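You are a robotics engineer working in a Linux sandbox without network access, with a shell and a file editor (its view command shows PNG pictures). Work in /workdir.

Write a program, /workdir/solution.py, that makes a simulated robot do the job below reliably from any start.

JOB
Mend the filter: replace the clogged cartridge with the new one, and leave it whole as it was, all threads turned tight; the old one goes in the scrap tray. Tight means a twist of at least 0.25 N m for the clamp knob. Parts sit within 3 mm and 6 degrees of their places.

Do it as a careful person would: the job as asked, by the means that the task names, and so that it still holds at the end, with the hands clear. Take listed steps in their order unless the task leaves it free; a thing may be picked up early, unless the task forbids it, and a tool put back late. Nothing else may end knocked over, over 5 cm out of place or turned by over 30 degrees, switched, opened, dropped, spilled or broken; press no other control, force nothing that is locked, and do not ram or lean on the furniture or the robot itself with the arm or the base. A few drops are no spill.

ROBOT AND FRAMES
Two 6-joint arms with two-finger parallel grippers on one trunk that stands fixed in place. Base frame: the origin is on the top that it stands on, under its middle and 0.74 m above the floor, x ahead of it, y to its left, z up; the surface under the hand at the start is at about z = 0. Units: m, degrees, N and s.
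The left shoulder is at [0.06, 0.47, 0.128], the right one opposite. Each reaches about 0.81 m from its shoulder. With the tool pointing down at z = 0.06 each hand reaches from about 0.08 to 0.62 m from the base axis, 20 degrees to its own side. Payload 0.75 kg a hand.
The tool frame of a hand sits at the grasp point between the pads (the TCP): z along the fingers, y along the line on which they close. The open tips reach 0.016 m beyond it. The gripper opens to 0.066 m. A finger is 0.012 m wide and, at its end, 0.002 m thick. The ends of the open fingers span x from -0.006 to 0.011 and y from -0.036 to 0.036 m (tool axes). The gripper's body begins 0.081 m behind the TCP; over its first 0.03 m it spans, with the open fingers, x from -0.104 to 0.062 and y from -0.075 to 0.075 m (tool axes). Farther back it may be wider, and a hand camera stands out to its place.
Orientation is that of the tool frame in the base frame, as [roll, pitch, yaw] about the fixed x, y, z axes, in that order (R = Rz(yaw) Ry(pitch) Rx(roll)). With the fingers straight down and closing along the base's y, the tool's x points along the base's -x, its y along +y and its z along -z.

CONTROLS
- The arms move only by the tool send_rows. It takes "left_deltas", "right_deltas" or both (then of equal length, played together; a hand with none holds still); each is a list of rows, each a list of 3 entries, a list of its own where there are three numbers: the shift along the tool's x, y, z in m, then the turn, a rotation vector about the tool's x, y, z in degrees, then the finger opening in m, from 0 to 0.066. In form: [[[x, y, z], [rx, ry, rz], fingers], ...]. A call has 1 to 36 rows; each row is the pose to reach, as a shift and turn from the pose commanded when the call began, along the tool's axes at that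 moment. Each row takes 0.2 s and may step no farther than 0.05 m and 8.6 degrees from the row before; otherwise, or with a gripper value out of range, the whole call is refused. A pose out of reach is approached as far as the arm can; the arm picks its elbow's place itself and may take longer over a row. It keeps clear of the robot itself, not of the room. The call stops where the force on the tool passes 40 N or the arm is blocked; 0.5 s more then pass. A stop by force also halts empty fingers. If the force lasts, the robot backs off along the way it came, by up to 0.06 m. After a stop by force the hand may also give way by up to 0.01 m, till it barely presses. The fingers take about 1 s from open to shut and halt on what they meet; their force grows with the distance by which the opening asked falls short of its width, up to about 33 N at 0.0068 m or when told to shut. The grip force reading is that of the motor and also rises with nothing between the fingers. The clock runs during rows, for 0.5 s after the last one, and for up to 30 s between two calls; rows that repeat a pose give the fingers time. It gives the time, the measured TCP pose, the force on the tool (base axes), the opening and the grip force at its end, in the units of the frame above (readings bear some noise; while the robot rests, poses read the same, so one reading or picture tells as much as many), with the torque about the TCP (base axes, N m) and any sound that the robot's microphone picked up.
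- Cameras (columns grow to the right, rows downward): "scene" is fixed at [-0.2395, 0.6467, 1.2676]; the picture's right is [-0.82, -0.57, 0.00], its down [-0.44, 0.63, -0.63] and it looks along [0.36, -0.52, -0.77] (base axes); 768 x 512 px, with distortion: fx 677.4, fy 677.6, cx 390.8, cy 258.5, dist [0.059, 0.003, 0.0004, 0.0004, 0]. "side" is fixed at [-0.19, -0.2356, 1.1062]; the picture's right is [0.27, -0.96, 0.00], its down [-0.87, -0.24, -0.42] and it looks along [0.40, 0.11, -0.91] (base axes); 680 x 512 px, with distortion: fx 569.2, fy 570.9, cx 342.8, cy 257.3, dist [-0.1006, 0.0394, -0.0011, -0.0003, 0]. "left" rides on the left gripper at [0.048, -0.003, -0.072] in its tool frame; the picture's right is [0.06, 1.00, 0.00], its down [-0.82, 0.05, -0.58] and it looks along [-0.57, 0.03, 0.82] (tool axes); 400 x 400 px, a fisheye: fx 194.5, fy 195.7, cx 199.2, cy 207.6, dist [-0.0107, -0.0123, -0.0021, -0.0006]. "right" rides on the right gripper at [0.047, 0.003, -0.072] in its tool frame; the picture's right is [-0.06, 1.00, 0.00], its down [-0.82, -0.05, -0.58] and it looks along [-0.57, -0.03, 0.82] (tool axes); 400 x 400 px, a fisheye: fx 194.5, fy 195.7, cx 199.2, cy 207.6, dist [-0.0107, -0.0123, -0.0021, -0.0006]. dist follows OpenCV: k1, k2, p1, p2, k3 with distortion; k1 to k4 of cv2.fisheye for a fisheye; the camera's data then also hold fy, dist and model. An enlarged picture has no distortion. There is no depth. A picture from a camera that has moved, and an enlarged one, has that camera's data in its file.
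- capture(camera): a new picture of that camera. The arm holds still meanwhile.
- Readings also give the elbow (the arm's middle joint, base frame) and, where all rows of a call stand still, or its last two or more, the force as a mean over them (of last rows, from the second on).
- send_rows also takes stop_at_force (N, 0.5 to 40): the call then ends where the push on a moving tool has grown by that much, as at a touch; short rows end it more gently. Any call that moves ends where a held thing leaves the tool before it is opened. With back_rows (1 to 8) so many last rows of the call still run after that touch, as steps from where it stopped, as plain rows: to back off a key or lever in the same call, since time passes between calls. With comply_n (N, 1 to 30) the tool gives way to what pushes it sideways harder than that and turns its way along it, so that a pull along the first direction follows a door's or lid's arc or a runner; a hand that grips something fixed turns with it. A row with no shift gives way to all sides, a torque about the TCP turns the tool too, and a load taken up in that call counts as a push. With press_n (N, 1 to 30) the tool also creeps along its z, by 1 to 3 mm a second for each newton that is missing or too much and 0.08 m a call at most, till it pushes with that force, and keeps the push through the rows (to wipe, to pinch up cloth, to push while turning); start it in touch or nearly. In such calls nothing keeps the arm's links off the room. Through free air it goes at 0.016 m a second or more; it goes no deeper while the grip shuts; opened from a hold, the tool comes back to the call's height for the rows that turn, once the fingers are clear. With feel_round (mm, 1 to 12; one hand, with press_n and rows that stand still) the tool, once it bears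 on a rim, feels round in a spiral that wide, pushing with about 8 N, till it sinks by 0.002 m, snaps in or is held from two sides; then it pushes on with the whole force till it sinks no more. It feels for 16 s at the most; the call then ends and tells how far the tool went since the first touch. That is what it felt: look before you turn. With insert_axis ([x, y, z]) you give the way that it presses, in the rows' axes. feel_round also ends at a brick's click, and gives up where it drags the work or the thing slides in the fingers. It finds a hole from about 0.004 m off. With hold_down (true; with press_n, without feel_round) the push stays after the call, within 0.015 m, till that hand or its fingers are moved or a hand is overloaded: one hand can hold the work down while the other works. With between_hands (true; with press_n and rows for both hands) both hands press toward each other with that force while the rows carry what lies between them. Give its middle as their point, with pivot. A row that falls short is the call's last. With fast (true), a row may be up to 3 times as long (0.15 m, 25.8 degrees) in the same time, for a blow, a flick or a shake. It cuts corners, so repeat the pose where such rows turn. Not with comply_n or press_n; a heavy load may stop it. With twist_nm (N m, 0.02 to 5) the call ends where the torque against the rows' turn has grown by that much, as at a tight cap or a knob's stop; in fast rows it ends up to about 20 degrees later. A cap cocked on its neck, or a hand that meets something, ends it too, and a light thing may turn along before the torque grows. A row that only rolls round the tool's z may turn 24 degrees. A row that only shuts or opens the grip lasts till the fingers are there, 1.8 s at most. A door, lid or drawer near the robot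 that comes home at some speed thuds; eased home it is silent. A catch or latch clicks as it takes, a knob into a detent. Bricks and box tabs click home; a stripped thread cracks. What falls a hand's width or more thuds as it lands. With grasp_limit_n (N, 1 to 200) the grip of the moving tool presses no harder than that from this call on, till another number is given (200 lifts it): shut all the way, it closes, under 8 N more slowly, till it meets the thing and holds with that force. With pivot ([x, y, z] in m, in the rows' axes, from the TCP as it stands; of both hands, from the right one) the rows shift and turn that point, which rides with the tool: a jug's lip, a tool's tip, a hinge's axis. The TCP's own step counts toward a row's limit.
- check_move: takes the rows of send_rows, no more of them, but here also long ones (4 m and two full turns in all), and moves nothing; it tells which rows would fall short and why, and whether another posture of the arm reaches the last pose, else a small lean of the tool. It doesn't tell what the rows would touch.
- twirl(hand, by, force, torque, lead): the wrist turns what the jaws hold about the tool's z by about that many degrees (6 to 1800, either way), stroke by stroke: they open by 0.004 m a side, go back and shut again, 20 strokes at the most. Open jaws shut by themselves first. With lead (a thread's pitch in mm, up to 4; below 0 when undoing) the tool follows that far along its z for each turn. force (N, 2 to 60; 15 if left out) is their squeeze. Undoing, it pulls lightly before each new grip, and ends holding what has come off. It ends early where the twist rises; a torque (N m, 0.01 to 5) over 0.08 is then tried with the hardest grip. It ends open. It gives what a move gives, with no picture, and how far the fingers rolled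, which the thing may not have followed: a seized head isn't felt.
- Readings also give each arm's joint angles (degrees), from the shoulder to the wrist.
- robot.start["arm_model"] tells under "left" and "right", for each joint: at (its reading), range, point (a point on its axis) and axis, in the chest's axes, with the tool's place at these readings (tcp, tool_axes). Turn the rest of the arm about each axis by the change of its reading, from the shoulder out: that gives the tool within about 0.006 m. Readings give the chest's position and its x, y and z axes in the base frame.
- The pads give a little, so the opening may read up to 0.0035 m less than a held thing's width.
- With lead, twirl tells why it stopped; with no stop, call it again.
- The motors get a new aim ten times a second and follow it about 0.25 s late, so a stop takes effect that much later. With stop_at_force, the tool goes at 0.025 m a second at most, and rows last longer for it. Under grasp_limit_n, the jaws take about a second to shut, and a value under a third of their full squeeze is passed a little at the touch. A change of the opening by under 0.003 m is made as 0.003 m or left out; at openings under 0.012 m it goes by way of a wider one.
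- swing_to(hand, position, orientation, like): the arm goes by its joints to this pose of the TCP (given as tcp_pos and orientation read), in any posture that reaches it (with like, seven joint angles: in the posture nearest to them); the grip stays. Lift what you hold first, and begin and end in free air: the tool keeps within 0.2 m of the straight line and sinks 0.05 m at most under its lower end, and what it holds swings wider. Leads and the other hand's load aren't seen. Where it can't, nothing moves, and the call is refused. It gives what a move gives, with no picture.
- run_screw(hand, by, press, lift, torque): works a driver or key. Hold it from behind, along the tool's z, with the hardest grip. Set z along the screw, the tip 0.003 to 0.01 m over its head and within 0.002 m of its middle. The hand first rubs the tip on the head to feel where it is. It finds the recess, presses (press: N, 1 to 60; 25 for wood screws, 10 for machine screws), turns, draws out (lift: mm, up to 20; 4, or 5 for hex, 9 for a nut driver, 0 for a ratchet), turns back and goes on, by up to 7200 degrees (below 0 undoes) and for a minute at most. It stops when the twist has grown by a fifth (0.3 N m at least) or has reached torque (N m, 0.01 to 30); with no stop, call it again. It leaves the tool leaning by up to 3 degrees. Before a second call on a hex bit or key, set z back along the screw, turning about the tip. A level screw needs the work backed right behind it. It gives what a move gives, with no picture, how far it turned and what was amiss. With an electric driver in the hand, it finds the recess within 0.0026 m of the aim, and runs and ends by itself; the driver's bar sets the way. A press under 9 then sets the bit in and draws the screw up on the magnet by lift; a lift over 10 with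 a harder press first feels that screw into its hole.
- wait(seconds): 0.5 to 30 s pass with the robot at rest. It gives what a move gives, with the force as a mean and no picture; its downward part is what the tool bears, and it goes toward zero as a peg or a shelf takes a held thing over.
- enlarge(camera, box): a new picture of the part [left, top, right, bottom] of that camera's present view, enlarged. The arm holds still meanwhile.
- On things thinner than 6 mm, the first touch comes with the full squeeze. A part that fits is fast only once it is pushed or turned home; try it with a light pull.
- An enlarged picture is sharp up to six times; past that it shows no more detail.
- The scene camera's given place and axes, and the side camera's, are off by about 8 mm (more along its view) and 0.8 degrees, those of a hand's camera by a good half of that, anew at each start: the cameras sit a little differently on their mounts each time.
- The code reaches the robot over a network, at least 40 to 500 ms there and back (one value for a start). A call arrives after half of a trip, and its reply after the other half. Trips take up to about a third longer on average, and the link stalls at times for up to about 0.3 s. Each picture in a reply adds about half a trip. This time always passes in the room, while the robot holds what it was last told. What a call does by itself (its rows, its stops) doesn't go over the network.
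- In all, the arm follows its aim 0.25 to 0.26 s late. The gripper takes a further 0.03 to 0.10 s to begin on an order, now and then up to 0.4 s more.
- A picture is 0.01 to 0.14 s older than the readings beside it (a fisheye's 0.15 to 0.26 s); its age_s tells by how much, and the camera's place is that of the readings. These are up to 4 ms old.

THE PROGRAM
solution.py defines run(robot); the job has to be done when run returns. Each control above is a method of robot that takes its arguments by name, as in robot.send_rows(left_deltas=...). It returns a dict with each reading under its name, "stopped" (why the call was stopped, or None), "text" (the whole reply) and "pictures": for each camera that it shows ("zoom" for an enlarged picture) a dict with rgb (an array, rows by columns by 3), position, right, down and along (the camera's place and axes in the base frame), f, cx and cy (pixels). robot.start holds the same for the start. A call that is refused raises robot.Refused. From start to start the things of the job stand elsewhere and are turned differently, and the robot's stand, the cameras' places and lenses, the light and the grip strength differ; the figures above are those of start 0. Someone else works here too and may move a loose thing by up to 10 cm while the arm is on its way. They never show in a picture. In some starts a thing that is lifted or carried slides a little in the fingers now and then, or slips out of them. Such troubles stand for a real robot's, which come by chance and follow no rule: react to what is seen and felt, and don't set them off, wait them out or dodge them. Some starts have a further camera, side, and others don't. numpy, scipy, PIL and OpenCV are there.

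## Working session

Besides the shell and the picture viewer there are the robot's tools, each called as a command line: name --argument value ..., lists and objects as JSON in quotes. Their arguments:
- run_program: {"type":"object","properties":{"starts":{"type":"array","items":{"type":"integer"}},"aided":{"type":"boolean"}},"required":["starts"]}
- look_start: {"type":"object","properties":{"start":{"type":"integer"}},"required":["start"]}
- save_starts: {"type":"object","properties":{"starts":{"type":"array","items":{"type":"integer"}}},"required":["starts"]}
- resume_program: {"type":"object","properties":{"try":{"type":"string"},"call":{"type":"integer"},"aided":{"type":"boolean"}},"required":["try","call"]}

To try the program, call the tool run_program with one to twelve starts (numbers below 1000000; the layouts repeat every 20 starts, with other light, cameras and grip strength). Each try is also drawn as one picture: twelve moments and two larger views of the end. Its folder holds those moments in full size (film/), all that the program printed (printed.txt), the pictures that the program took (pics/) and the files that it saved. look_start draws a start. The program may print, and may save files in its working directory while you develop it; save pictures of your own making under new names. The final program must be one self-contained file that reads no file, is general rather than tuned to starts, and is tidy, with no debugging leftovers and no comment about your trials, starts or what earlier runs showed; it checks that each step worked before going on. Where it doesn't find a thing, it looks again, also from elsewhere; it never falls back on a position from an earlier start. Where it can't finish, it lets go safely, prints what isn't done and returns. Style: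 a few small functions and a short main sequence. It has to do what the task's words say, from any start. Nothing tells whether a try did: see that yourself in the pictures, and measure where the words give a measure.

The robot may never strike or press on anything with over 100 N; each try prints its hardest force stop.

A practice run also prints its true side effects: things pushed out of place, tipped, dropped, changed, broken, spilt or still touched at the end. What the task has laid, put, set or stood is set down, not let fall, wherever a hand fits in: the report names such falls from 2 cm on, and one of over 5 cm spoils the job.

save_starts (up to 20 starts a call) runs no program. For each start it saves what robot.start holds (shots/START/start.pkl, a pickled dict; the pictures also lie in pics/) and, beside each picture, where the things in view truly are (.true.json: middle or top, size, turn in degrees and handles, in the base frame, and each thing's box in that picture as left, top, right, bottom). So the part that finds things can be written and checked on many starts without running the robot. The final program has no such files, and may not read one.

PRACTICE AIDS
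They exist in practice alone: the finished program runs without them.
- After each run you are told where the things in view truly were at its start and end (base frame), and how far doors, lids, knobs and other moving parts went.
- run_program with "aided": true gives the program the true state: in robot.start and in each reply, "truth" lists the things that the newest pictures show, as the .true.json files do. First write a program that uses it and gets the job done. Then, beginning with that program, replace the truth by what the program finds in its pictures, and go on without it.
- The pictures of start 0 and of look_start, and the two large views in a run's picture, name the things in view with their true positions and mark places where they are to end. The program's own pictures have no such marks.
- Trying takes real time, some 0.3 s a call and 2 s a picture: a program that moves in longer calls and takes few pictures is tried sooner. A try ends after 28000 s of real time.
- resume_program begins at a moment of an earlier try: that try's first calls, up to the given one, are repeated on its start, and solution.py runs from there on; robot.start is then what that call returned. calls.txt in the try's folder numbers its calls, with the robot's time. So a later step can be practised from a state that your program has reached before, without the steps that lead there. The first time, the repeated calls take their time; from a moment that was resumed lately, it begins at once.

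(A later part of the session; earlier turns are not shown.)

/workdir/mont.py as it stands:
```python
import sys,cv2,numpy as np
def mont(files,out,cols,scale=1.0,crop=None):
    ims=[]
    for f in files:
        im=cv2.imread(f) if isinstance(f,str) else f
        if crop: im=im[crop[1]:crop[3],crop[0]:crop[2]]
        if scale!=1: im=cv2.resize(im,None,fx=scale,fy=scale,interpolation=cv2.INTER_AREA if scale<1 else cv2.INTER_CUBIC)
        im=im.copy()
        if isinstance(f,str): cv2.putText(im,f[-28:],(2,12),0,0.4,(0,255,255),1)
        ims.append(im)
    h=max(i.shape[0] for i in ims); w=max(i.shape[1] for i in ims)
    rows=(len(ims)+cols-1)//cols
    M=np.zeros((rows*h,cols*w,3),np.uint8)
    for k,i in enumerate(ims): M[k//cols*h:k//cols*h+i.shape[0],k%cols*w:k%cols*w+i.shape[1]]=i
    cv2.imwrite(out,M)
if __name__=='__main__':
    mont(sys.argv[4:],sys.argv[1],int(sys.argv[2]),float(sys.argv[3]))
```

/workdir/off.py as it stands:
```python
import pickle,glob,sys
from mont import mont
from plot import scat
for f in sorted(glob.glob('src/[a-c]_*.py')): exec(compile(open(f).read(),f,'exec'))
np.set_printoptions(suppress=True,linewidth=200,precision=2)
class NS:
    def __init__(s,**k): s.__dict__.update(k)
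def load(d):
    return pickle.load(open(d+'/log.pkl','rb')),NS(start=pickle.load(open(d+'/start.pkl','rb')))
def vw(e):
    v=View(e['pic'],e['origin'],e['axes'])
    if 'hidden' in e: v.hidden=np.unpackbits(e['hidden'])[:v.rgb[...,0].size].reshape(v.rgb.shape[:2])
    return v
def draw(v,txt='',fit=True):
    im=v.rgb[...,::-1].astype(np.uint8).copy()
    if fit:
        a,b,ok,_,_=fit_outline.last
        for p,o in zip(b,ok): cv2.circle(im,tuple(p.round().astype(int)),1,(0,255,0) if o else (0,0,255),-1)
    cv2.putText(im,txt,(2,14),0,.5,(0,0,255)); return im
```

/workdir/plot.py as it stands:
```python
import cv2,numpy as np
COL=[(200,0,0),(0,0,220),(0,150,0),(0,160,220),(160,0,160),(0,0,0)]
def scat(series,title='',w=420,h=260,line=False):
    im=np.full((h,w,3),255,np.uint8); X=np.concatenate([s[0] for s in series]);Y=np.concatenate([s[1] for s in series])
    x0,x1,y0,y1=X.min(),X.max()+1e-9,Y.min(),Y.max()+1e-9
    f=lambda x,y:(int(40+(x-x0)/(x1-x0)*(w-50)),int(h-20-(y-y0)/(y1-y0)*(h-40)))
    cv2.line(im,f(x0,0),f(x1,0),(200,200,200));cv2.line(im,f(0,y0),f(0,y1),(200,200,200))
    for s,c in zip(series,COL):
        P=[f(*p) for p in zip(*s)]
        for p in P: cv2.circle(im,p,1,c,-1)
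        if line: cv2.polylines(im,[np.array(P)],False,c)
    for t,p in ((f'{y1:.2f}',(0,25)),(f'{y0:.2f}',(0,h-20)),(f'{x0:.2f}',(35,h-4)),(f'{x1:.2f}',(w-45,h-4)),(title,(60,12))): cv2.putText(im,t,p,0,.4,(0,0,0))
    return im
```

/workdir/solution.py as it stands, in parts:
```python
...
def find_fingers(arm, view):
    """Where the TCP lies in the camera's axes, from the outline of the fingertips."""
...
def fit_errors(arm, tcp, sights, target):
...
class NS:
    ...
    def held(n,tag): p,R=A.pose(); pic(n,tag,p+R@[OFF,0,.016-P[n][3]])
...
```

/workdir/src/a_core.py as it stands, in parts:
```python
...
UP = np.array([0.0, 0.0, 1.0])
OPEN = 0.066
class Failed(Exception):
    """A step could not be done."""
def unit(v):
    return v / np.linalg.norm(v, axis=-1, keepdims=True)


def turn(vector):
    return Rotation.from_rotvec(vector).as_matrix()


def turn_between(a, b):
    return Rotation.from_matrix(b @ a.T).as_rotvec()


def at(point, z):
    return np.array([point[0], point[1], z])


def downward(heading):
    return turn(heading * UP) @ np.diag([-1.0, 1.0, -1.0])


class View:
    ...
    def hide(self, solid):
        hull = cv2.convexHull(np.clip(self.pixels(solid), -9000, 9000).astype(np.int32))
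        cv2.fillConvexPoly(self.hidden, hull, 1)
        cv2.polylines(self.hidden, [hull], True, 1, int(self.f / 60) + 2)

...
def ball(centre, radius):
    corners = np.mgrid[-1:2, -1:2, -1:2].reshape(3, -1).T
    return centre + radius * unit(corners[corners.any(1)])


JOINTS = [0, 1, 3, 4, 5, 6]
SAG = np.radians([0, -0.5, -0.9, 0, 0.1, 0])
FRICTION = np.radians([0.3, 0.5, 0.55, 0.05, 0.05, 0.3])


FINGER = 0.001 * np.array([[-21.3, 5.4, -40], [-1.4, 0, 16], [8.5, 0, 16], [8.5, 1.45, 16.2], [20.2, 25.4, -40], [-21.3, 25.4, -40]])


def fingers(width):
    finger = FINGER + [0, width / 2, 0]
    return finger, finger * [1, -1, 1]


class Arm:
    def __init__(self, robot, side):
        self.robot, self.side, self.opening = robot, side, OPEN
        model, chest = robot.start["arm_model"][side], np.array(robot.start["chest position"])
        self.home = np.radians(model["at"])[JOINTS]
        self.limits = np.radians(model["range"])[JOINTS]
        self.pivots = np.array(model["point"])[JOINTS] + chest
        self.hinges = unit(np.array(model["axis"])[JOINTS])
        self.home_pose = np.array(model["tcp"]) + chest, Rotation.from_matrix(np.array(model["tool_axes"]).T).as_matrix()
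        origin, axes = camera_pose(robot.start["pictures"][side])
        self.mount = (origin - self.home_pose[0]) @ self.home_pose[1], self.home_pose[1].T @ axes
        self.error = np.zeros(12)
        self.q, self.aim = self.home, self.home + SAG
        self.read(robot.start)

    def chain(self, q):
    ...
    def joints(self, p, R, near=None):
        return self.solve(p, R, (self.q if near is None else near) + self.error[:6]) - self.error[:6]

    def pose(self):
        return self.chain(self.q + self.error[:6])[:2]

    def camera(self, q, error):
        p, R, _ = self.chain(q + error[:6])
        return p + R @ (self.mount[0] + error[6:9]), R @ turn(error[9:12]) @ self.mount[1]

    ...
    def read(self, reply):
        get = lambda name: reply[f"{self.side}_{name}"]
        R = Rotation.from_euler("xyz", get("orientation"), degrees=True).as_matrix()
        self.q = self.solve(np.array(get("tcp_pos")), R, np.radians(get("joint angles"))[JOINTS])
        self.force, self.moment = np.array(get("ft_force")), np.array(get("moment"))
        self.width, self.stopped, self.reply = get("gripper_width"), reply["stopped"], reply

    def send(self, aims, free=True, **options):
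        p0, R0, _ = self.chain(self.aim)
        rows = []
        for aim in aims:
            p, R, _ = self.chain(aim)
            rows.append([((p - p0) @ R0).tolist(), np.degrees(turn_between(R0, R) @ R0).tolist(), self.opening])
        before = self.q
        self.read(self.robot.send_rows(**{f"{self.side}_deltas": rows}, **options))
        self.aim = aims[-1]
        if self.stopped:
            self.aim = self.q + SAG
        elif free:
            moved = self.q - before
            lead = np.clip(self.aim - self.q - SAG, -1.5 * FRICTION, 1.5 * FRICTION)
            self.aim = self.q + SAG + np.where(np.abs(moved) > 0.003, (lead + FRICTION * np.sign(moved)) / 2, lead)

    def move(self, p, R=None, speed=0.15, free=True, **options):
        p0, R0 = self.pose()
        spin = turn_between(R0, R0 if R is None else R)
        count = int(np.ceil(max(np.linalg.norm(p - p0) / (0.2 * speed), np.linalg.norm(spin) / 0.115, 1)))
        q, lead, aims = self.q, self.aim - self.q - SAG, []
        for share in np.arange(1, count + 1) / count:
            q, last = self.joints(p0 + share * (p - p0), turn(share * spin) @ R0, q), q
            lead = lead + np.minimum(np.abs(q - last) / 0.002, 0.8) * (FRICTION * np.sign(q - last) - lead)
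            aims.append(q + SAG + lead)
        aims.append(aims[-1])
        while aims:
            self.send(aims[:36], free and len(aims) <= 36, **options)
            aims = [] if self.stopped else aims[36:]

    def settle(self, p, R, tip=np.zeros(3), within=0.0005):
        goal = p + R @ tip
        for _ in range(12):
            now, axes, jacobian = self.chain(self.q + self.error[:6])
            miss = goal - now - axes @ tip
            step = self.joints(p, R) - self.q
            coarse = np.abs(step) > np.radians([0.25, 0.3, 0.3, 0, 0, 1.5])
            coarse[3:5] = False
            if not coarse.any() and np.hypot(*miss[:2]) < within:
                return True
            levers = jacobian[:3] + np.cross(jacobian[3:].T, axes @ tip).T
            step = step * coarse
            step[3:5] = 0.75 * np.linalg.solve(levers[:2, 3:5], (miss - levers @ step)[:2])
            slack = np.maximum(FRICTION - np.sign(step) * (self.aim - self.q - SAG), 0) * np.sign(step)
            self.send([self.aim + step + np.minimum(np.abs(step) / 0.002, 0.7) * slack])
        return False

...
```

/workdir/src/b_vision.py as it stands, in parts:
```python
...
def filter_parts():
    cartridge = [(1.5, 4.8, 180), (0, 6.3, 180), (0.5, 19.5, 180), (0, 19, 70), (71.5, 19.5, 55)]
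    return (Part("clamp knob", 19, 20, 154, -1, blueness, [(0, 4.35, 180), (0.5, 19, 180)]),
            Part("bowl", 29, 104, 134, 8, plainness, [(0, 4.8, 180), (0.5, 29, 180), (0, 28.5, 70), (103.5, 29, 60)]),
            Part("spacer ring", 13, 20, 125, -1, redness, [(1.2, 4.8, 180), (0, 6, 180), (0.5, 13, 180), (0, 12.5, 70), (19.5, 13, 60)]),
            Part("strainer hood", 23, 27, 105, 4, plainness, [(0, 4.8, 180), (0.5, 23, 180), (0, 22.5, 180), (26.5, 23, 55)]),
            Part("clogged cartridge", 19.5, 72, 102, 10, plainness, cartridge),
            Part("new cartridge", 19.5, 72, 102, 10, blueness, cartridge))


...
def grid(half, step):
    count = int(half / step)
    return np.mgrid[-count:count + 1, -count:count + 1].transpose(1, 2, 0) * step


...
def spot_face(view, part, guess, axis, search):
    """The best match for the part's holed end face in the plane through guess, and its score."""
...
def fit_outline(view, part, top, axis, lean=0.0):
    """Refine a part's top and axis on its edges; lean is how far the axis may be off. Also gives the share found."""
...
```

View /workdir/v/a.png

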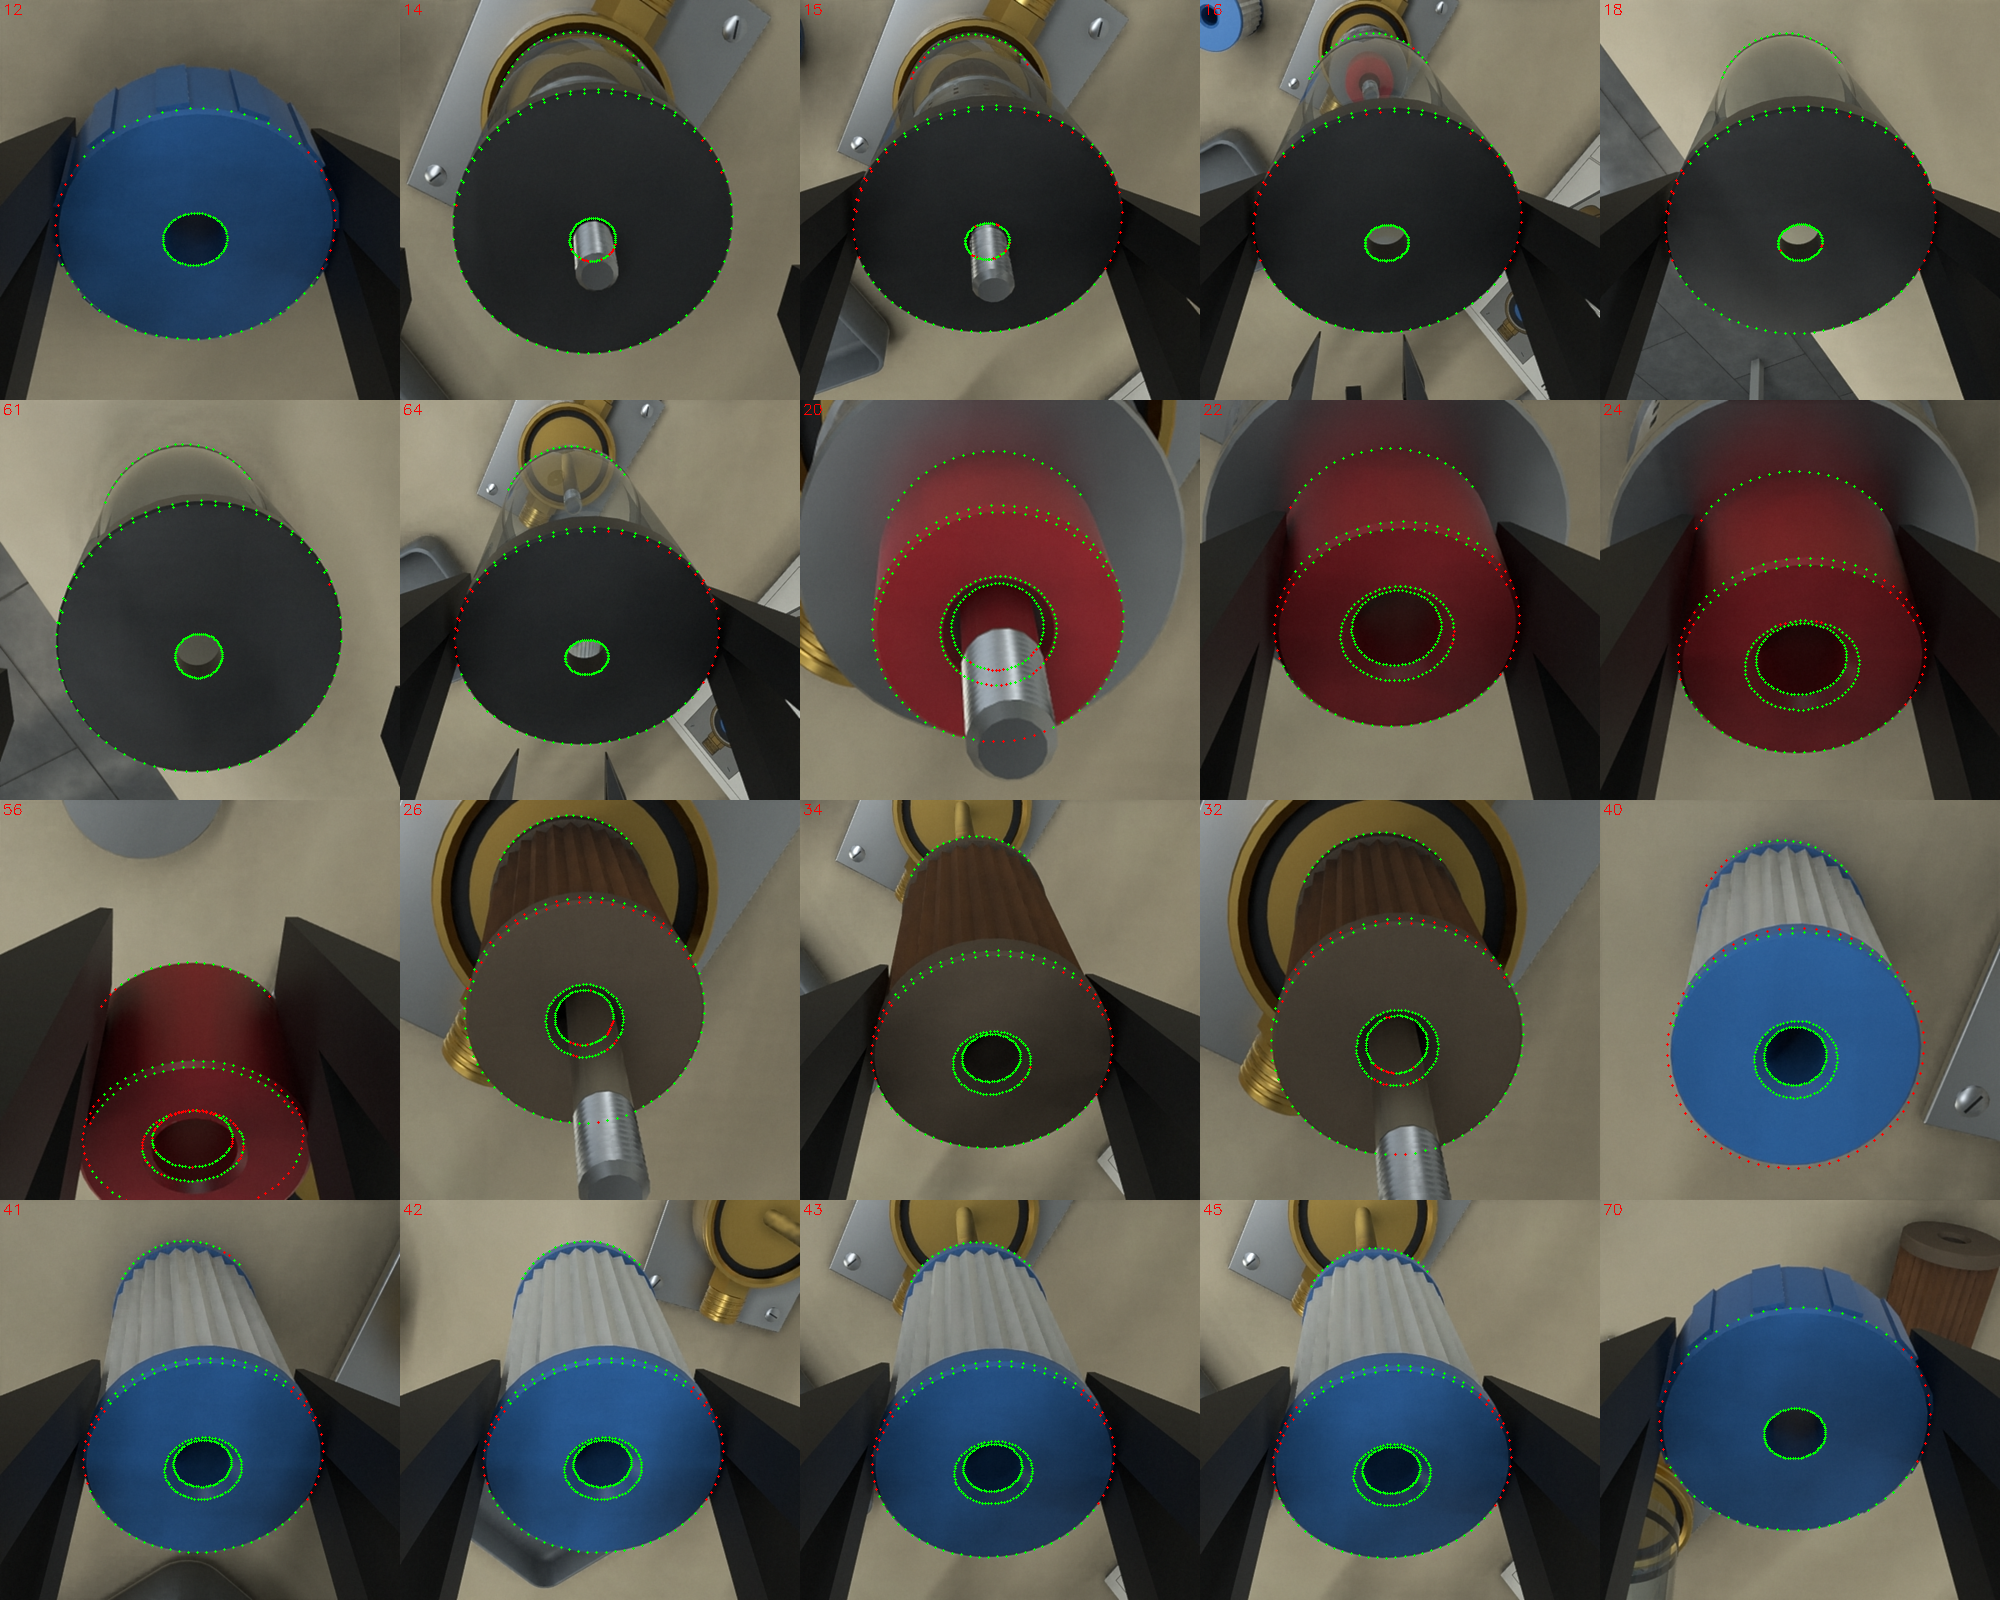

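```bash
cd /workdir && python - <<'E'
s=open('src/b_vision.py').read()
s=s.replace("(0.5, 19.5, 180), (0, 19, 70), (71.5, 19.5, 55)]","(0.5, 19, 180), (0, 18.5, 70), (71.5, 19, 55)]").replace('cartridge", 19.5','cartridge", 19').replace("(1.2, 4.8, 180), (0, 6, 180)","(1, 4.8, 180), (0, 5.8, 180)")
open('src/b_vision.py','w').write(s)
s=open('src/a_core.py').read()
s=s.replace('''def downward(heading):
    return turn(heading * UP) @ np.diag([-1.0, 1.0, -1.0])
''','''def downward(heading, tilt=0.0, roll=0.0):
    """Tool axes that point down, tilted towards the heading and rolled about the fingers."""
    return Rotation.from_euler("ZYZ", [heading, np.pi - tilt, roll]).as_matrix()
''')
s=s.replace('''        self.robot, self.side, self.opening = robot, side, OPEN
''','''        self.robot, self.side, self.opening, self.held = robot, side, OPEN, None
''')
s=s.replace('''    def pose(self):
''','''    def posture(self, p, R):
        """The joint angles for a pose with the elbow up, or None where it is out of reach."""
        try:
            q = self.joints(p, R, self.joints(p - 0.185 * (R[:, 2] + UP), downward(self.heading(p)),
                                              np.array([-self.heading(p), 0.3, 1.4, 0, 1.4, 0])))
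        except Failed:
            return None
        q = (q + np.pi) % (2 * np.pi) - np.pi
        return q if np.all(np.abs(q - self.limits.mean(1)) < np.ptp(self.limits, axis=1) / 2 - MARGINS) else None

    def pose(self):
''')
s=s.replace('''

FINGER =''','''MARGINS = np.radians([5, 5, 14, 85, 5, 8])
FINGER =''').replace("0.05, 0.3])\nMARGINS","0.05, 0.3])\nMARGINS")
a=s.index("    def move(self"); b=s.index("    def settle(")
s=s[:a]+'''    def move(self, p, R=None, speed=0.15, free=True):
        """Go along a straight line, leading each joint by its friction."""
        p0, R0 = self.pose()
        goal = self.joints(p, R0) if R is None else self.posture(p, R)
        goal = self.joints(p, R) if goal is None else goal
        count = int(np.ceil(max(np.linalg.norm(p - p0) / (0.2 * speed), np.abs(goal - self.q).sum() / 0.12)))
        q, lead, aims = self.q, self.aim - self.q - SAG, []
        for share in np.arange(1, count + 1) / count:
            axes = self.chain(self.q + self.error[:6] + share * (goal - self.q))[1]
            q, last = self.joints(p0 + share * (p - p0), axes, q), q
            lead = lead + np.minimum(np.abs(q - last) / 0.002, 0.8) * (FRICTION * np.sign(q - last) - lead)
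            aims.append(q + SAG + lead)
        aims.append(aims[-1])
        for first in range(0, len(aims), 36):
            self.send(aims[first:first + 36], free and first + 36 >= len(aims))

    def roll(self, angle, **options):
        """Turn the last joint to this angle."""
        count = int(abs(angle - self.q[5]) / 0.35) + 1
        self.send([np.r_[self.aim[:5], a] for a in np.linspace(self.aim[5], angle, count + 1)[1:]], False, **options)

    def grip(self, opening):
        self.opening, self.held = opening, None
        self.send([self.aim], free=False)

    def hold(self, part):
        """From now on the part rides with the hand, as it lies at present."""
        p, R = self.pose()
        self.held, self.held_top, self.held_axis = part, (part.top - p) @ R, part.axis @ R

'''+s[b:]
s=s.replace('''        if self.stopped:
            self.aim = self.q + SAG
        elif free:''','''        if self.stopped:
            self.aim = self.q
        elif free:''')
s=s.replace('''(lead + FRICTION * np.sign(moved)) / 2, lead)
''','''(lead + FRICTION * np.sign(moved)) / 2, lead)
        if self.held:
            p, R = self.pose()
            self.held.top, self.held.axis = p + R @ self.held_top, R @ self.held_axis
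            if self.width < self.held.radius or "left the tool" in (self.stopped or ""):
                raise Failed(f"the {self.held.name} slipped from the fingers")
        if self.stopped and not options:
            raise Failed(self.stopped)
''')
open('src/a_core.py','w').write(s)
E
cat > src/d_hand.py <<'E'


ROD_TIP, CLEAR = 0.149, 0.17
BODY = np.mgrid[-0.104:0.062:9j, -0.075:0.075:9j, -0.081:-0.111:2j].reshape(3, -1).T


def raised(arm, p, R, z):
    """The pose lifted to z, leaning outwards as far as the reach demands."""
    heading = arm.heading(p)
    for lean in np.radians([0, 8, 16, 24, 32]):
        for back in (0, 0.02, 0.05, 0.09):
            pose = (at(p, max(z, p[2])) - back * np.array([np.cos(heading), np.sin(heading), 0]) * (lean > 0.2),
                    turn(lean * np.array([np.sin(heading), -np.cos(heading), 0])) @ R)
            if arm.posture(*pose) is not None:
                return pose
    raise Failed(f"the hand cannot get over {np.round(p, 3)}")


def travel(arm, p, R):
    """Go to the pose over the top of everything."""
    now, axes = arm.pose()
    if np.hypot(*(p - now)[:2]) > 0.02 or np.linalg.norm(turn_between(axes, R)) > 0.2:
        high = CLEAR + (max(arm.held.height - arm.held.grip, 0.02) if arm.held else 0.016)
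        if now[2] < high - 0.005:
            arm.move(*raised(arm, now, axes, now[2] + 0.04), speed=0.08)
            arm.move(*raised(arm, now, axes, high))
        arm.move(*raised(arm, p, R, high))
    arm.move(p, R)


def creep(arm, p, R, step=0.005):
    """Go up or down to p in short steps; tells whether the hand got there without being held back."""
    start = arm.pose()[0][2]
    for z in np.linspace(start, p[2], int(abs(p[2] - start) / step) + 2)[1:]:
        arm.move(at(p, z), R, speed=0.03, free=False)
        note('   creep', round(z, 4), (arm.pose()[0] - at(p, z)) * 1000, arm.force)
        if (z - arm.pose()[0][2]) * np.sign(p[2] - start) > 0.0035:
            return False
    return True


def clearance(points, obstacles):
    """The least gap between the points and upright cylinders given as (x, y, top, radius)."""
    obstacles = np.array(obstacles)
    offsets = points[:, None] - obstacles[:, :3]
    return np.maximum(np.hypot(offsets[..., 0], offsets[..., 1]) - obstacles[:, 3], offsets[..., 2]).min()


def best_pose(arm, poses, obstacles):
    """Of these poses, one that is in reach, keeps the hand clear of things and twists the wrist little."""
    hand, best, choice = np.vstack([BODY, *fingers(OPEN)]), -np.inf, None
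    for p, R in poses:
        room = min(clearance(p + hand @ R.T, obstacles), (p + BODY @ R.T)[:, 2].min(), 0.02) - 0.01 * np.hypot(*R[:2, 2])
        q = arm.posture(p, R) if room > best else None
        if q is not None and room - 0.003 * np.abs(q[[3, 5]]).sum() > best and arm.posture(p + 0.04 * UP, R) is not None:
            best, choice = room - 0.003 * np.abs(q[[3, 5]]).sum(), (p, R)
    if choice is None:
        raise Failed(f"the hand cannot reach {np.round(poses[0][0], 3)}")
    note('best_pose', round(best, 4), np.degrees(arm.posture(*choice)))
    return choice


def sight(arm, part, search, lean=0.02):
    """Look for the part round where it is thought to be, and correct that; tells whether it is there."""
    lift = part.axis * (part.rider.height if part.rider else 0)
    ends = [ball(end, part.radius + 0.7 * search) for end in (part.top + lift, part.top - part.height * part.axis)]
    view = arm.look(np.vstack(ends))
    top, score = spot_face(view, part.rider or part, part.top + lift, part.axis, search)
    top, axis, share = fit_outline(view, part.rider or part, top, part.axis, lean)
    if part.rider:
        view.hide(np.vstack([ball(top, part.rider.radius), ball(top - lift, part.rider.radius)]))
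        top, axis, share = fit_outline(view, part, top - part.rider.height * axis, axis, 0.01)
    seen(part, top, axis, score, share)
    if score < 0.25 or share < 0.6:
        return False
    part.top, part.axis = top, axis
    return True


def regard(arm):
    """Measure how the part lies in the fingers."""
    if not sight(arm, arm.held, 0.008, 0.1):
        raise Failed(f"the {arm.held.name} does not sit right in the fingers")
    arm.hold(arm.held)


def carrying(arm, top, R):
    """The pose nearest to R in which the held part stands upright with its top at that place."""
    R = Rotation.align_vectors([UP], [R @ arm.held_axis])[0].as_matrix() @ R
    return top - R @ arm.held_top, R


def close_on(arm, part):
    arm.grip(0.0)
    note(arm.robot.n, 'close', part.name, arm.width)
    if abs(arm.width + 0.001 - 2 * part.radius) > 0.004:
        raise Failed(f"the fingers missed the {part.name}")
    arm.hold(part)


def let_go(arm):
    p, R = arm.pose()
    arm.move(p, R, free=False)
    arm.grip(min(2 * arm.held.radius + 0.02, OPEN))
    arm.move(p - 0.035 * R[:, 2], R, speed=0.05)


def calibrate(arm, knob):
    """Find the offsets of the joints and of the hand camera by looking at the fingers and at the knob."""
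    heading, views, sights, guess = arm.heading(knob.top), [], [], knob.top
    for swing in (0.15, 0):
        axes = downward(heading + swing * np.sign(heading))
        arm.move(at(arm.pivots[1] - 0.26 * axes[:, 0], 0.3), axes)
        p, R = arm.pose()
        views.append(arm.look(p + np.array([[0, -0.046, -0.005], [0, 0.046, -0.005], [0.01, 0, 0.025]]) @ R.T))
    views[0].rgb = np.maximum(views[0].rgb, views[1].rgb)
    tcp = find_fingers(arm, views[0])
    for *angles, aside, back in [(0, 0, 0, 0, 100), (0, 0, 0, 0, 75), (0, 0, 45, 0, 50), (0, 0, -45, 0, 50), (15, 0, 0, 0, 60),
                                 (-15, 0, 0, 0, 60), (0, 15, 0, 0, 60), (0, -15, 0, 0, 60), (0, 0, 0, 40, 40), (0, 0, 0, 0, 30)]:
        R = downward(heading) @ turn(np.radians(angles))
        p = knob.top - R @ [aside, 0, back] * 0.001
        if arm.posture(p, R) is not None:
            arm.move(p, R)
            if sight(arm, knob, 0.015 if sights else 0.045, 0.05):
                origin, axes = arm.camera(arm.q, arm.error)
                sights.append((arm.q, (knob.top - origin) @ axes))
                (knob.top, worst), knob.axis = fit_errors(arm, tcp, sights, guess), UP
    note('cal', len(sights), knob.top, worst, np.degrees(arm.error[:6]), arm.error[6:9] * 1e3)
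    if len(sights) < 6:
        raise Failed("the clamp knob was not seen well enough")
E
cat > src/e_job.py <<'E'


STROKE = np.radians(135)


class Job:
    def __init__(self, robot):
        self.robot = robot
        self.parts = self.knob, self.bowl, self.ring, self.hood, self.old, self.new = filter_parts()
        self.knob.top = at(TRUTH['clamp knob']['centre'], self.knob.seat)
        self.new.top = at(TRUTH['new cartridge']['centre'], self.new.height)
        self.tray = at([t for t in robot.start['truth'] if t['name'] == 'scrap tray' and 'top' in t][0]['top'], 0.004)
        self.arm = Arm(robot, "left" if self.knob.top[1] > 0 else "right")
        calibrate(self.arm, self.knob)
        self.rod = at(self.knob.top, ROD_TIP)
        for part in self.parts[:5]:
            part.top = at(self.rod, part.seat)
        self.hood.rider = self.ring

    def obstacles(self, but):
        loose = [(*part.top, part.radius) for part in self.parts if part not in (but, but.rider)]
        return [(0, 0, 1, 0.045), (*self.rod, 0.005), (*self.rod[:2], 0.035, 0.06), (*self.arm.pivots[1], 0.1)] + loose

    def grasp(self, part, tilts=(0, 15, 30, 45)):
        arm = self.arm
        place = lambda: part.top - part.grip * UP
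        p, R = best_pose(arm, [(place(), downward(arm.heading(part.top), *np.radians([tilt, roll])))
                               for tilt in tilts for roll in (range(-150, 151, 30) if tilt == 0 else [0])], self.obstacles(part))
        arm.opening = min(2 * part.radius + 0.025, OPEN)
        back = R[:, 2] * (part.grip + (0.05 if part.rider else 0.04) + 0.03 * np.hypot(*R[:2, 2]))
        travel(arm, p - back, R)
        for search in (0.03, 0.01, 0.01):
            if not sight(arm, part, search):
                raise Failed(f"the {part.name} is not where it was")
            if np.linalg.norm(place() - p) < 0.006:
                break
            p = place()
            arm.move(p - back, R)
        arm.move(place() - 0.7 * back, R, speed=0.05)
        arm.settle(place() - 0.7 * back, R, within=0.001)
        arm.move(place(), R, speed=0.04)
        arm.settle(place(), R, within=0.0007)
        close_on(arm, part)

    def lift_off(self, part):
        p, R = self.arm.pose()
        if not creep(self.arm, p + (CLEAR + part.height - part.top[2]) * UP, R, 0.01):
            raise Failed(f"the {part.name} sticks on the rod")

    def free_spot(self, part):
        shoulder = self.arm.pivots[1]
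        spots = [at(self.rod[:2] + step, 0) for step in grid(0.36, 0.02).reshape(-1, 2)]
        spots = [s for s in spots if -0.08 < s[0] < self.rod[0] + 0.01 and 0.21 < np.hypot(*(s - shoulder)[:2]) < 0.42
                 and abs(s[1]) > abs(self.rod[1])]
        wide = [(x, y, 1, radius + (0.11 if top > 0.09 else 0.06)) for x, y, top, radius in self.obstacles(part) if radius < 0.1]
        return max(spots, key=lambda s: min(clearance(s[None], wide), 0) - 0.05 * np.hypot(*(s - self.rod)[:2]))

    def set_down(self, part, spot):
        arm = self.arm
        top = spot + part.height * UP
        R = arm.pose()[1]
        R = turn((arm.heading(spot) - arm.heading(part.top)) * UP) @ R
        p, R = best_pose(arm, [carrying(arm, top, turn(yaw * UP) @ R) for yaw in np.radians(range(0, 360, 15))], self.obstacles(part))
        travel(arm, p + 0.04 * UP, R)
        regard(arm)
        p, R = carrying(arm, top, R)
        arm.move(p + 0.008 * UP, R, speed=0.05)
        if creep(arm, p - 0.015 * UP, R, 0.003):
            raise Failed(f"the {part.name} found no footing")
        if part.rider:
            part.rider.top = part.top + part.rider.height * UP
        let_go(arm)
        part.axis = UP

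    def slide_on(self, part, roll=0.0):
        """Bring the held part down the rod as far as it goes."""
        arm = self.arm
        mouth = 0.004 if part in (self.bowl, self.hood) else part.height
        p, R = carrying(arm, at(self.rod, CLEAR + part.height), downward(arm.heading(self.rod), 0, roll))
        travel(arm, p, R)
        for k in range(9):
            regard(arm)
            aside = 0.001 * k ** 0.5 * np.array([np.cos(2.4 * k), np.sin(2.4 * k), 0])
            p, R = carrying(arm, self.rod + mouth * UP + aside, R)
            if creep(arm, p + 0.003 * UP, R, 0.008):
                arm.settle(p + 0.003 * UP, R, arm.held_top - mouth * arm.held_axis)
                creep(arm, p - 0.009 * UP, R, 0.003)
                if part.top[2] < ROD_TIP + mouth - 0.004:
                    creep(arm, p + (part.seat - 0.008 - ROD_TIP - mouth) * UP, R)
                    note(arm.robot.n, 'slid', part.name, k, part.top - self.rod, part.top[2] - part.seat)
                    return
            arm.move(arm.pose()[0] + 0.01 * UP, R, speed=0.03)
        raise Failed(f"the {part.name} does not go onto the rod")

    def regrip(self, angle):
        arm = self.arm
        arm.grip(0.05)
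        arm.roll(angle)
        arm.settle(at(self.rod, self.knob.top[2] + 0.001), downward(arm.heading(self.rod), 0, -angle), within=0.0007)
        close_on(arm, self.knob)

    def unscrew(self):
        arm, knob = self.arm, self.knob
        arm.move(knob.top + 0.003 * UP, downward(arm.heading(self.rod)), speed=0.04)
        for _ in range(16):
            self.regrip(-STROKE)
            arm.roll(STROKE)
            regard(arm)
            note(arm.robot.n, 'stroke', knob.top, arm.moment)
            if knob.top[2] > knob.seat + 0.007:
                p, R = arm.pose()
                if creep(arm, p + 0.012 * UP, R, 0.003):
                    return
        raise Failed("the clamp knob does not come off")

    def screw_on(self):
        arm, knob = self.arm, self.knob
        for _ in range(16):
            arm.roll(-STROKE, twist_nm=0.45)
            stopped = arm.stopped
            regard(arm)
            note(arm.robot.n, 'stroke', knob.top, arm.moment, np.degrees(arm.q[5]))
            if stopped:
                return
            self.regrip(STROKE)
        raise Failed("the clamp knob does not tighten")


def run(robot):
    job = Job(robot)
    step('unscrew')
    job.unscrew()
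    job.lift_off(job.knob)
    job.set_down(job.knob, job.free_spot(job.knob))
    for part in (job.bowl, job.hood):
        step('off ' + part.name)
        job.grasp(part)
        job.lift_off(part)
        job.set_down(part, job.free_spot(part))
    step('off old')
    job.grasp(job.old, [45])
    job.lift_off(job.old)
    job.set_down(job.old, job.tray - 0.03 * unit(at(job.tray - job.arm.pivots[1], 0)))
    for part in (job.new, job.hood, job.bowl):
        step('on ' + part.name)
        job.grasp(part)
        job.slide_on(part)
        let_go(job.arm)
    step('on knob')
    job.grasp(job.knob)
    job.slide_on(job.knob, -STROKE)
    job.screw_on()
    let_go(job.arm)
    step('done')
E
cat > src/dev.py <<'E'

# ---- development wrapper
import pickle, time, traceback
LOG=[]; CALLS=[]; TAG=['']; TRUTH={}; SPY=[]
def note(*a):
    open('trace.txt','a').write(' '.join(np.array2string(x,precision=4 if np.abs(x).max(initial=0)<.6 else 1,suppress_small=True,max_line_width=300) if isinstance(x,np.ndarray) else f'{x:.4g}' if isinstance(x,float) else str(x) for x in a)+'\n')
def tr(name):
    t=TRUTH.get({'bowl':'filter bowl'}.get(name,name),{}); return f"T{t.get('centre')} {t.get('tilt')}" if t else ''
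def step(s): TAG[0]=s; note(SPY[0].n,'=====',s)
def seen(part,top,axis,score,share):
    LOG[-1].update(name=part.name,guess=(part.top,part.axis),top=top,axis=axis,fit=fit_outline.last,score=score,share=share)
    p,R=LOG[-1]['pose']
    note(SPY[0].n,f'#{len(LOG)-1} saw',part.name,top,'moved',(top-part.top)*1e3,'tilt',np.degrees(axis[:2]),'tool',(top-p)@R*1e3,f'{score:.2f} {share:.2f}',tr(part.name))
class Spy:
    def __init__(s,robot): s.robot=robot; s.start=robot.start; s.Refused=robot.Refused; s.n=0; s.see(robot.start); SPY.append(s)
    def see(s,r):
        for t in r.get('truth',[]): TRUTH[t['name']]=t
    def __getattr__(s,name):
        def call(**kw):
            r=getattr(s.robot,name)(**kw); s.n+=1; s.see(r)
            CALLS.append(dict(n=s.n,name=name,tag=TAG[0],kw=kw,r={k:v for k,v in r.items() if k!='pictures'}))
            if r.get('stopped'): note(s.n,name,'STOPPED',r['stopped'])
            for k,v in r.items():
                if 'sound' in k or 'heard' in k: note(s.n,'SOUND',k,v)
            return r
        return call
_look=Arm.look
def look(self,points):
    v=_look(self,points)
    LOG.append(dict(tag=TAG[0],n=self.robot.n,cam=self.side,pic=dict(rgb=v.rgb.astype(np.uint8),f=v.f,cx=v.centre[0]+.5,cy=v.centre[1]+.5),origin=v.origin,axes=v.axes,q=self.q,error=self.error.copy(),pose=self.pose(),width=self.width,truth=dict(TRUTH),hidden=np.packbits(v.hidden)))
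    return v
Arm.look=look
_run=run
def run(robot):
    try: _run(Spy(robot))
    except Failed as e: print(SPY[0].n,TAG[0],'FAILED',e)
    except Exception: print(SPY[0].n,TAG[0],traceback.format_exc()[-700:])
    pickle.dump(LOG,open('log.pkl','wb')); pickle.dump(CALLS,open('calls.pkl','wb'))
    pickle.dump(robot.start,open('start.pkl','wb'))
E
cat > build.sh <<'E'
cat src/[a-z]_*.py src/dev.py > solution.py; python -m py_compile solution.py
E
sh build.sh; python - <<'E'
from off import *
L,rb=load('runs/011_start12')
A=Arm(rb,'left'); print(np.linalg.norm(A.home_pose[0]-A.pivots[4]))
import scipy; print(scipy.__version__)
p=np.array([.2,.1,.1])
for t,r in ((0,0),(0,135),(0,-160),(45,0),(-30,90)):
    q=A.posture(p,downward(A.heading(p),*np.radians([t,r]))); print(t,r,None if q is None else np.degrees(q))
E
```

```text
0.19974215879478222
1.16.1
0 0 [ 69.29  11.26 100.46  -0.    68.32  -0.04]
0 135 [  69.3    11.24  100.48   -0.04   68.24 -135.02]
0 -160 [ 69.29  11.24 100.49   0.01  68.23 159.96]
45 0 [ 69.29  -6.77 136.51  -0.01   5.3   -0.03]
-30 90 [ 69.3   31.25  74.36  -0.04 104.38 -90.04]
```

```bash
cd /workdir
python - <<'E'
s=open('src/a_core.py').read()
s=s.replace("0.185 * (R","0.2 * (R").replace("[5, 5, 14, 85, 5, 8]","[[5, -5], [5, -5], [14, -5], [65, -65], [125, -4], [8, -8]]")
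s=s.replace('np.radians(model["range"])[JOINTS]','np.radians(model["range"])[JOINTS] + MARGINS')
s=s.replace("np.all(np.abs(q - self.limits.mean(1)) < np.ptp(self.limits, axis=1) / 2 - MARGINS)","np.all((self.limits[:, 0] < q) & (q < self.limits[:, 1]))")
open('src/a_core.py','w').write(s)
s=open('src/e_job.py').read()
s=s.replace("job.grasp(job.old, [45])","job.grasp(job.old)").replace("job.tray - 0.03 * unit(at(job.tray - job.arm.pivots[1], 0))","job.free_spot(job.old)")
open('src/e_job.py','w').write(s)
E
sh build.sh
```

```text
(no output)
```

run_program --starts '[1,8]' --aided true

```text
start 1: the program ran to its end; ended at 626 s after 439 calls; force stops 0; side effects: none; picture: runs/012_start1/film.png
truly, at the start (base frame, m): new cartridge middle [0.235, -0.041, 0.036], turned -127.0 degrees; strainer hood middle [0.185, 0.15, 0.092], turned -90.0 degrees; filter bowl middle [0.185, 0.15, 0.082], turned -90.0 degrees; clamp knob middle [0.185, 0.15, 0.144], turned -90.0 degrees; clogged cartridge middle [0.185, 0.15, 0.066], turned -90.0 degrees; scrap tray top [0.195, -0.185, 0.004], turned -90.0 degrees; leaflet middle [0.463, 0.039, 0.133], turned -84.0 degrees; scrap tray middle [0.195, -0.185, 0.018], turned -90.0 degrees
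truly, at the end (base frame, m): new cartridge middle [0.185, 0.149, 0.066], turned -123.0 degrees; strainer hood middle [0.185, 0.149, 0.092], turned -105.0 degrees; filter bowl middle [0.185, 0.15, 0.082], turned -91.0 degrees; clamp knob middle [0.185, 0.15, 0.144], turned 141.0 degrees; clogged cartridge middle [-0.057, 0.288, 0.036], turned -143.0 degrees; scrap tray top [0.195, -0.185, 0.004], turned -90.0 degrees; leaflet middle [0.463, 0.039, 0.133], turned -84.0 degrees; scrap tray middle [0.195, -0.185, 0.018], turned -90.0 degrees

start 8: the program ran to its end; ended at 204 s after 114 calls; force stops 0; side effects: filter bowl is still touched; picture: runs/012_start8/film.png
truly, at the start (base frame, m): new cartridge middle [0.13, -0.026, 0.036], turned 33.0 degrees; strainer hood middle [0.335, 0.1, 0.092], turned -90.0 degrees; spacer ring middle [0.335, 0.1, 0.115], turned -90.0 degrees; filter bowl middle [0.335, 0.1, 0.082], turned -90.0 degrees; clamp knob middle [0.335, 0.1, 0.144], turned -90.0 degrees; clogged cartridge middle [0.335, 0.1, 0.066], turned -90.0 degrees; scrap tray top [0.345, -0.235, 0.004], turned -90.0 degrees; scrap tray middle [0.345, -0.235, 0.018], turned -90.0 degrees; leaflet middle [0.621, 0.047, 0.133], turned -96.0 degrees
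truly, at the end (base frame, m): new cartridge middle [0.13, -0.026, 0.036], turned 33.0 degrees; strainer hood middle [0.335, 0.1, 0.092], turned -90.0 degrees; spacer ring middle [0.335, 0.1, 0.115], turned -90.0 degrees; filter bowl middle [0.335, 0.099, 0.098], turned -90.0 degrees; clamp knob middle [0.335, 0.239, 0.01], turned 173.0 degrees; clogged cartridge middle [0.335, 0.1, 0.066], turned -90.0 degrees; scrap tray top [0.345, -0.235, 0.004], turned -90.0 degrees; leaflet middle [0.621, 0.047, 0.133], turned -96.0 degrees; scrap tray middle [0.345, -0.235, 0.018], turned -90.0 degrees
114 off bowl FAILED the bowl sticks on the rod
```

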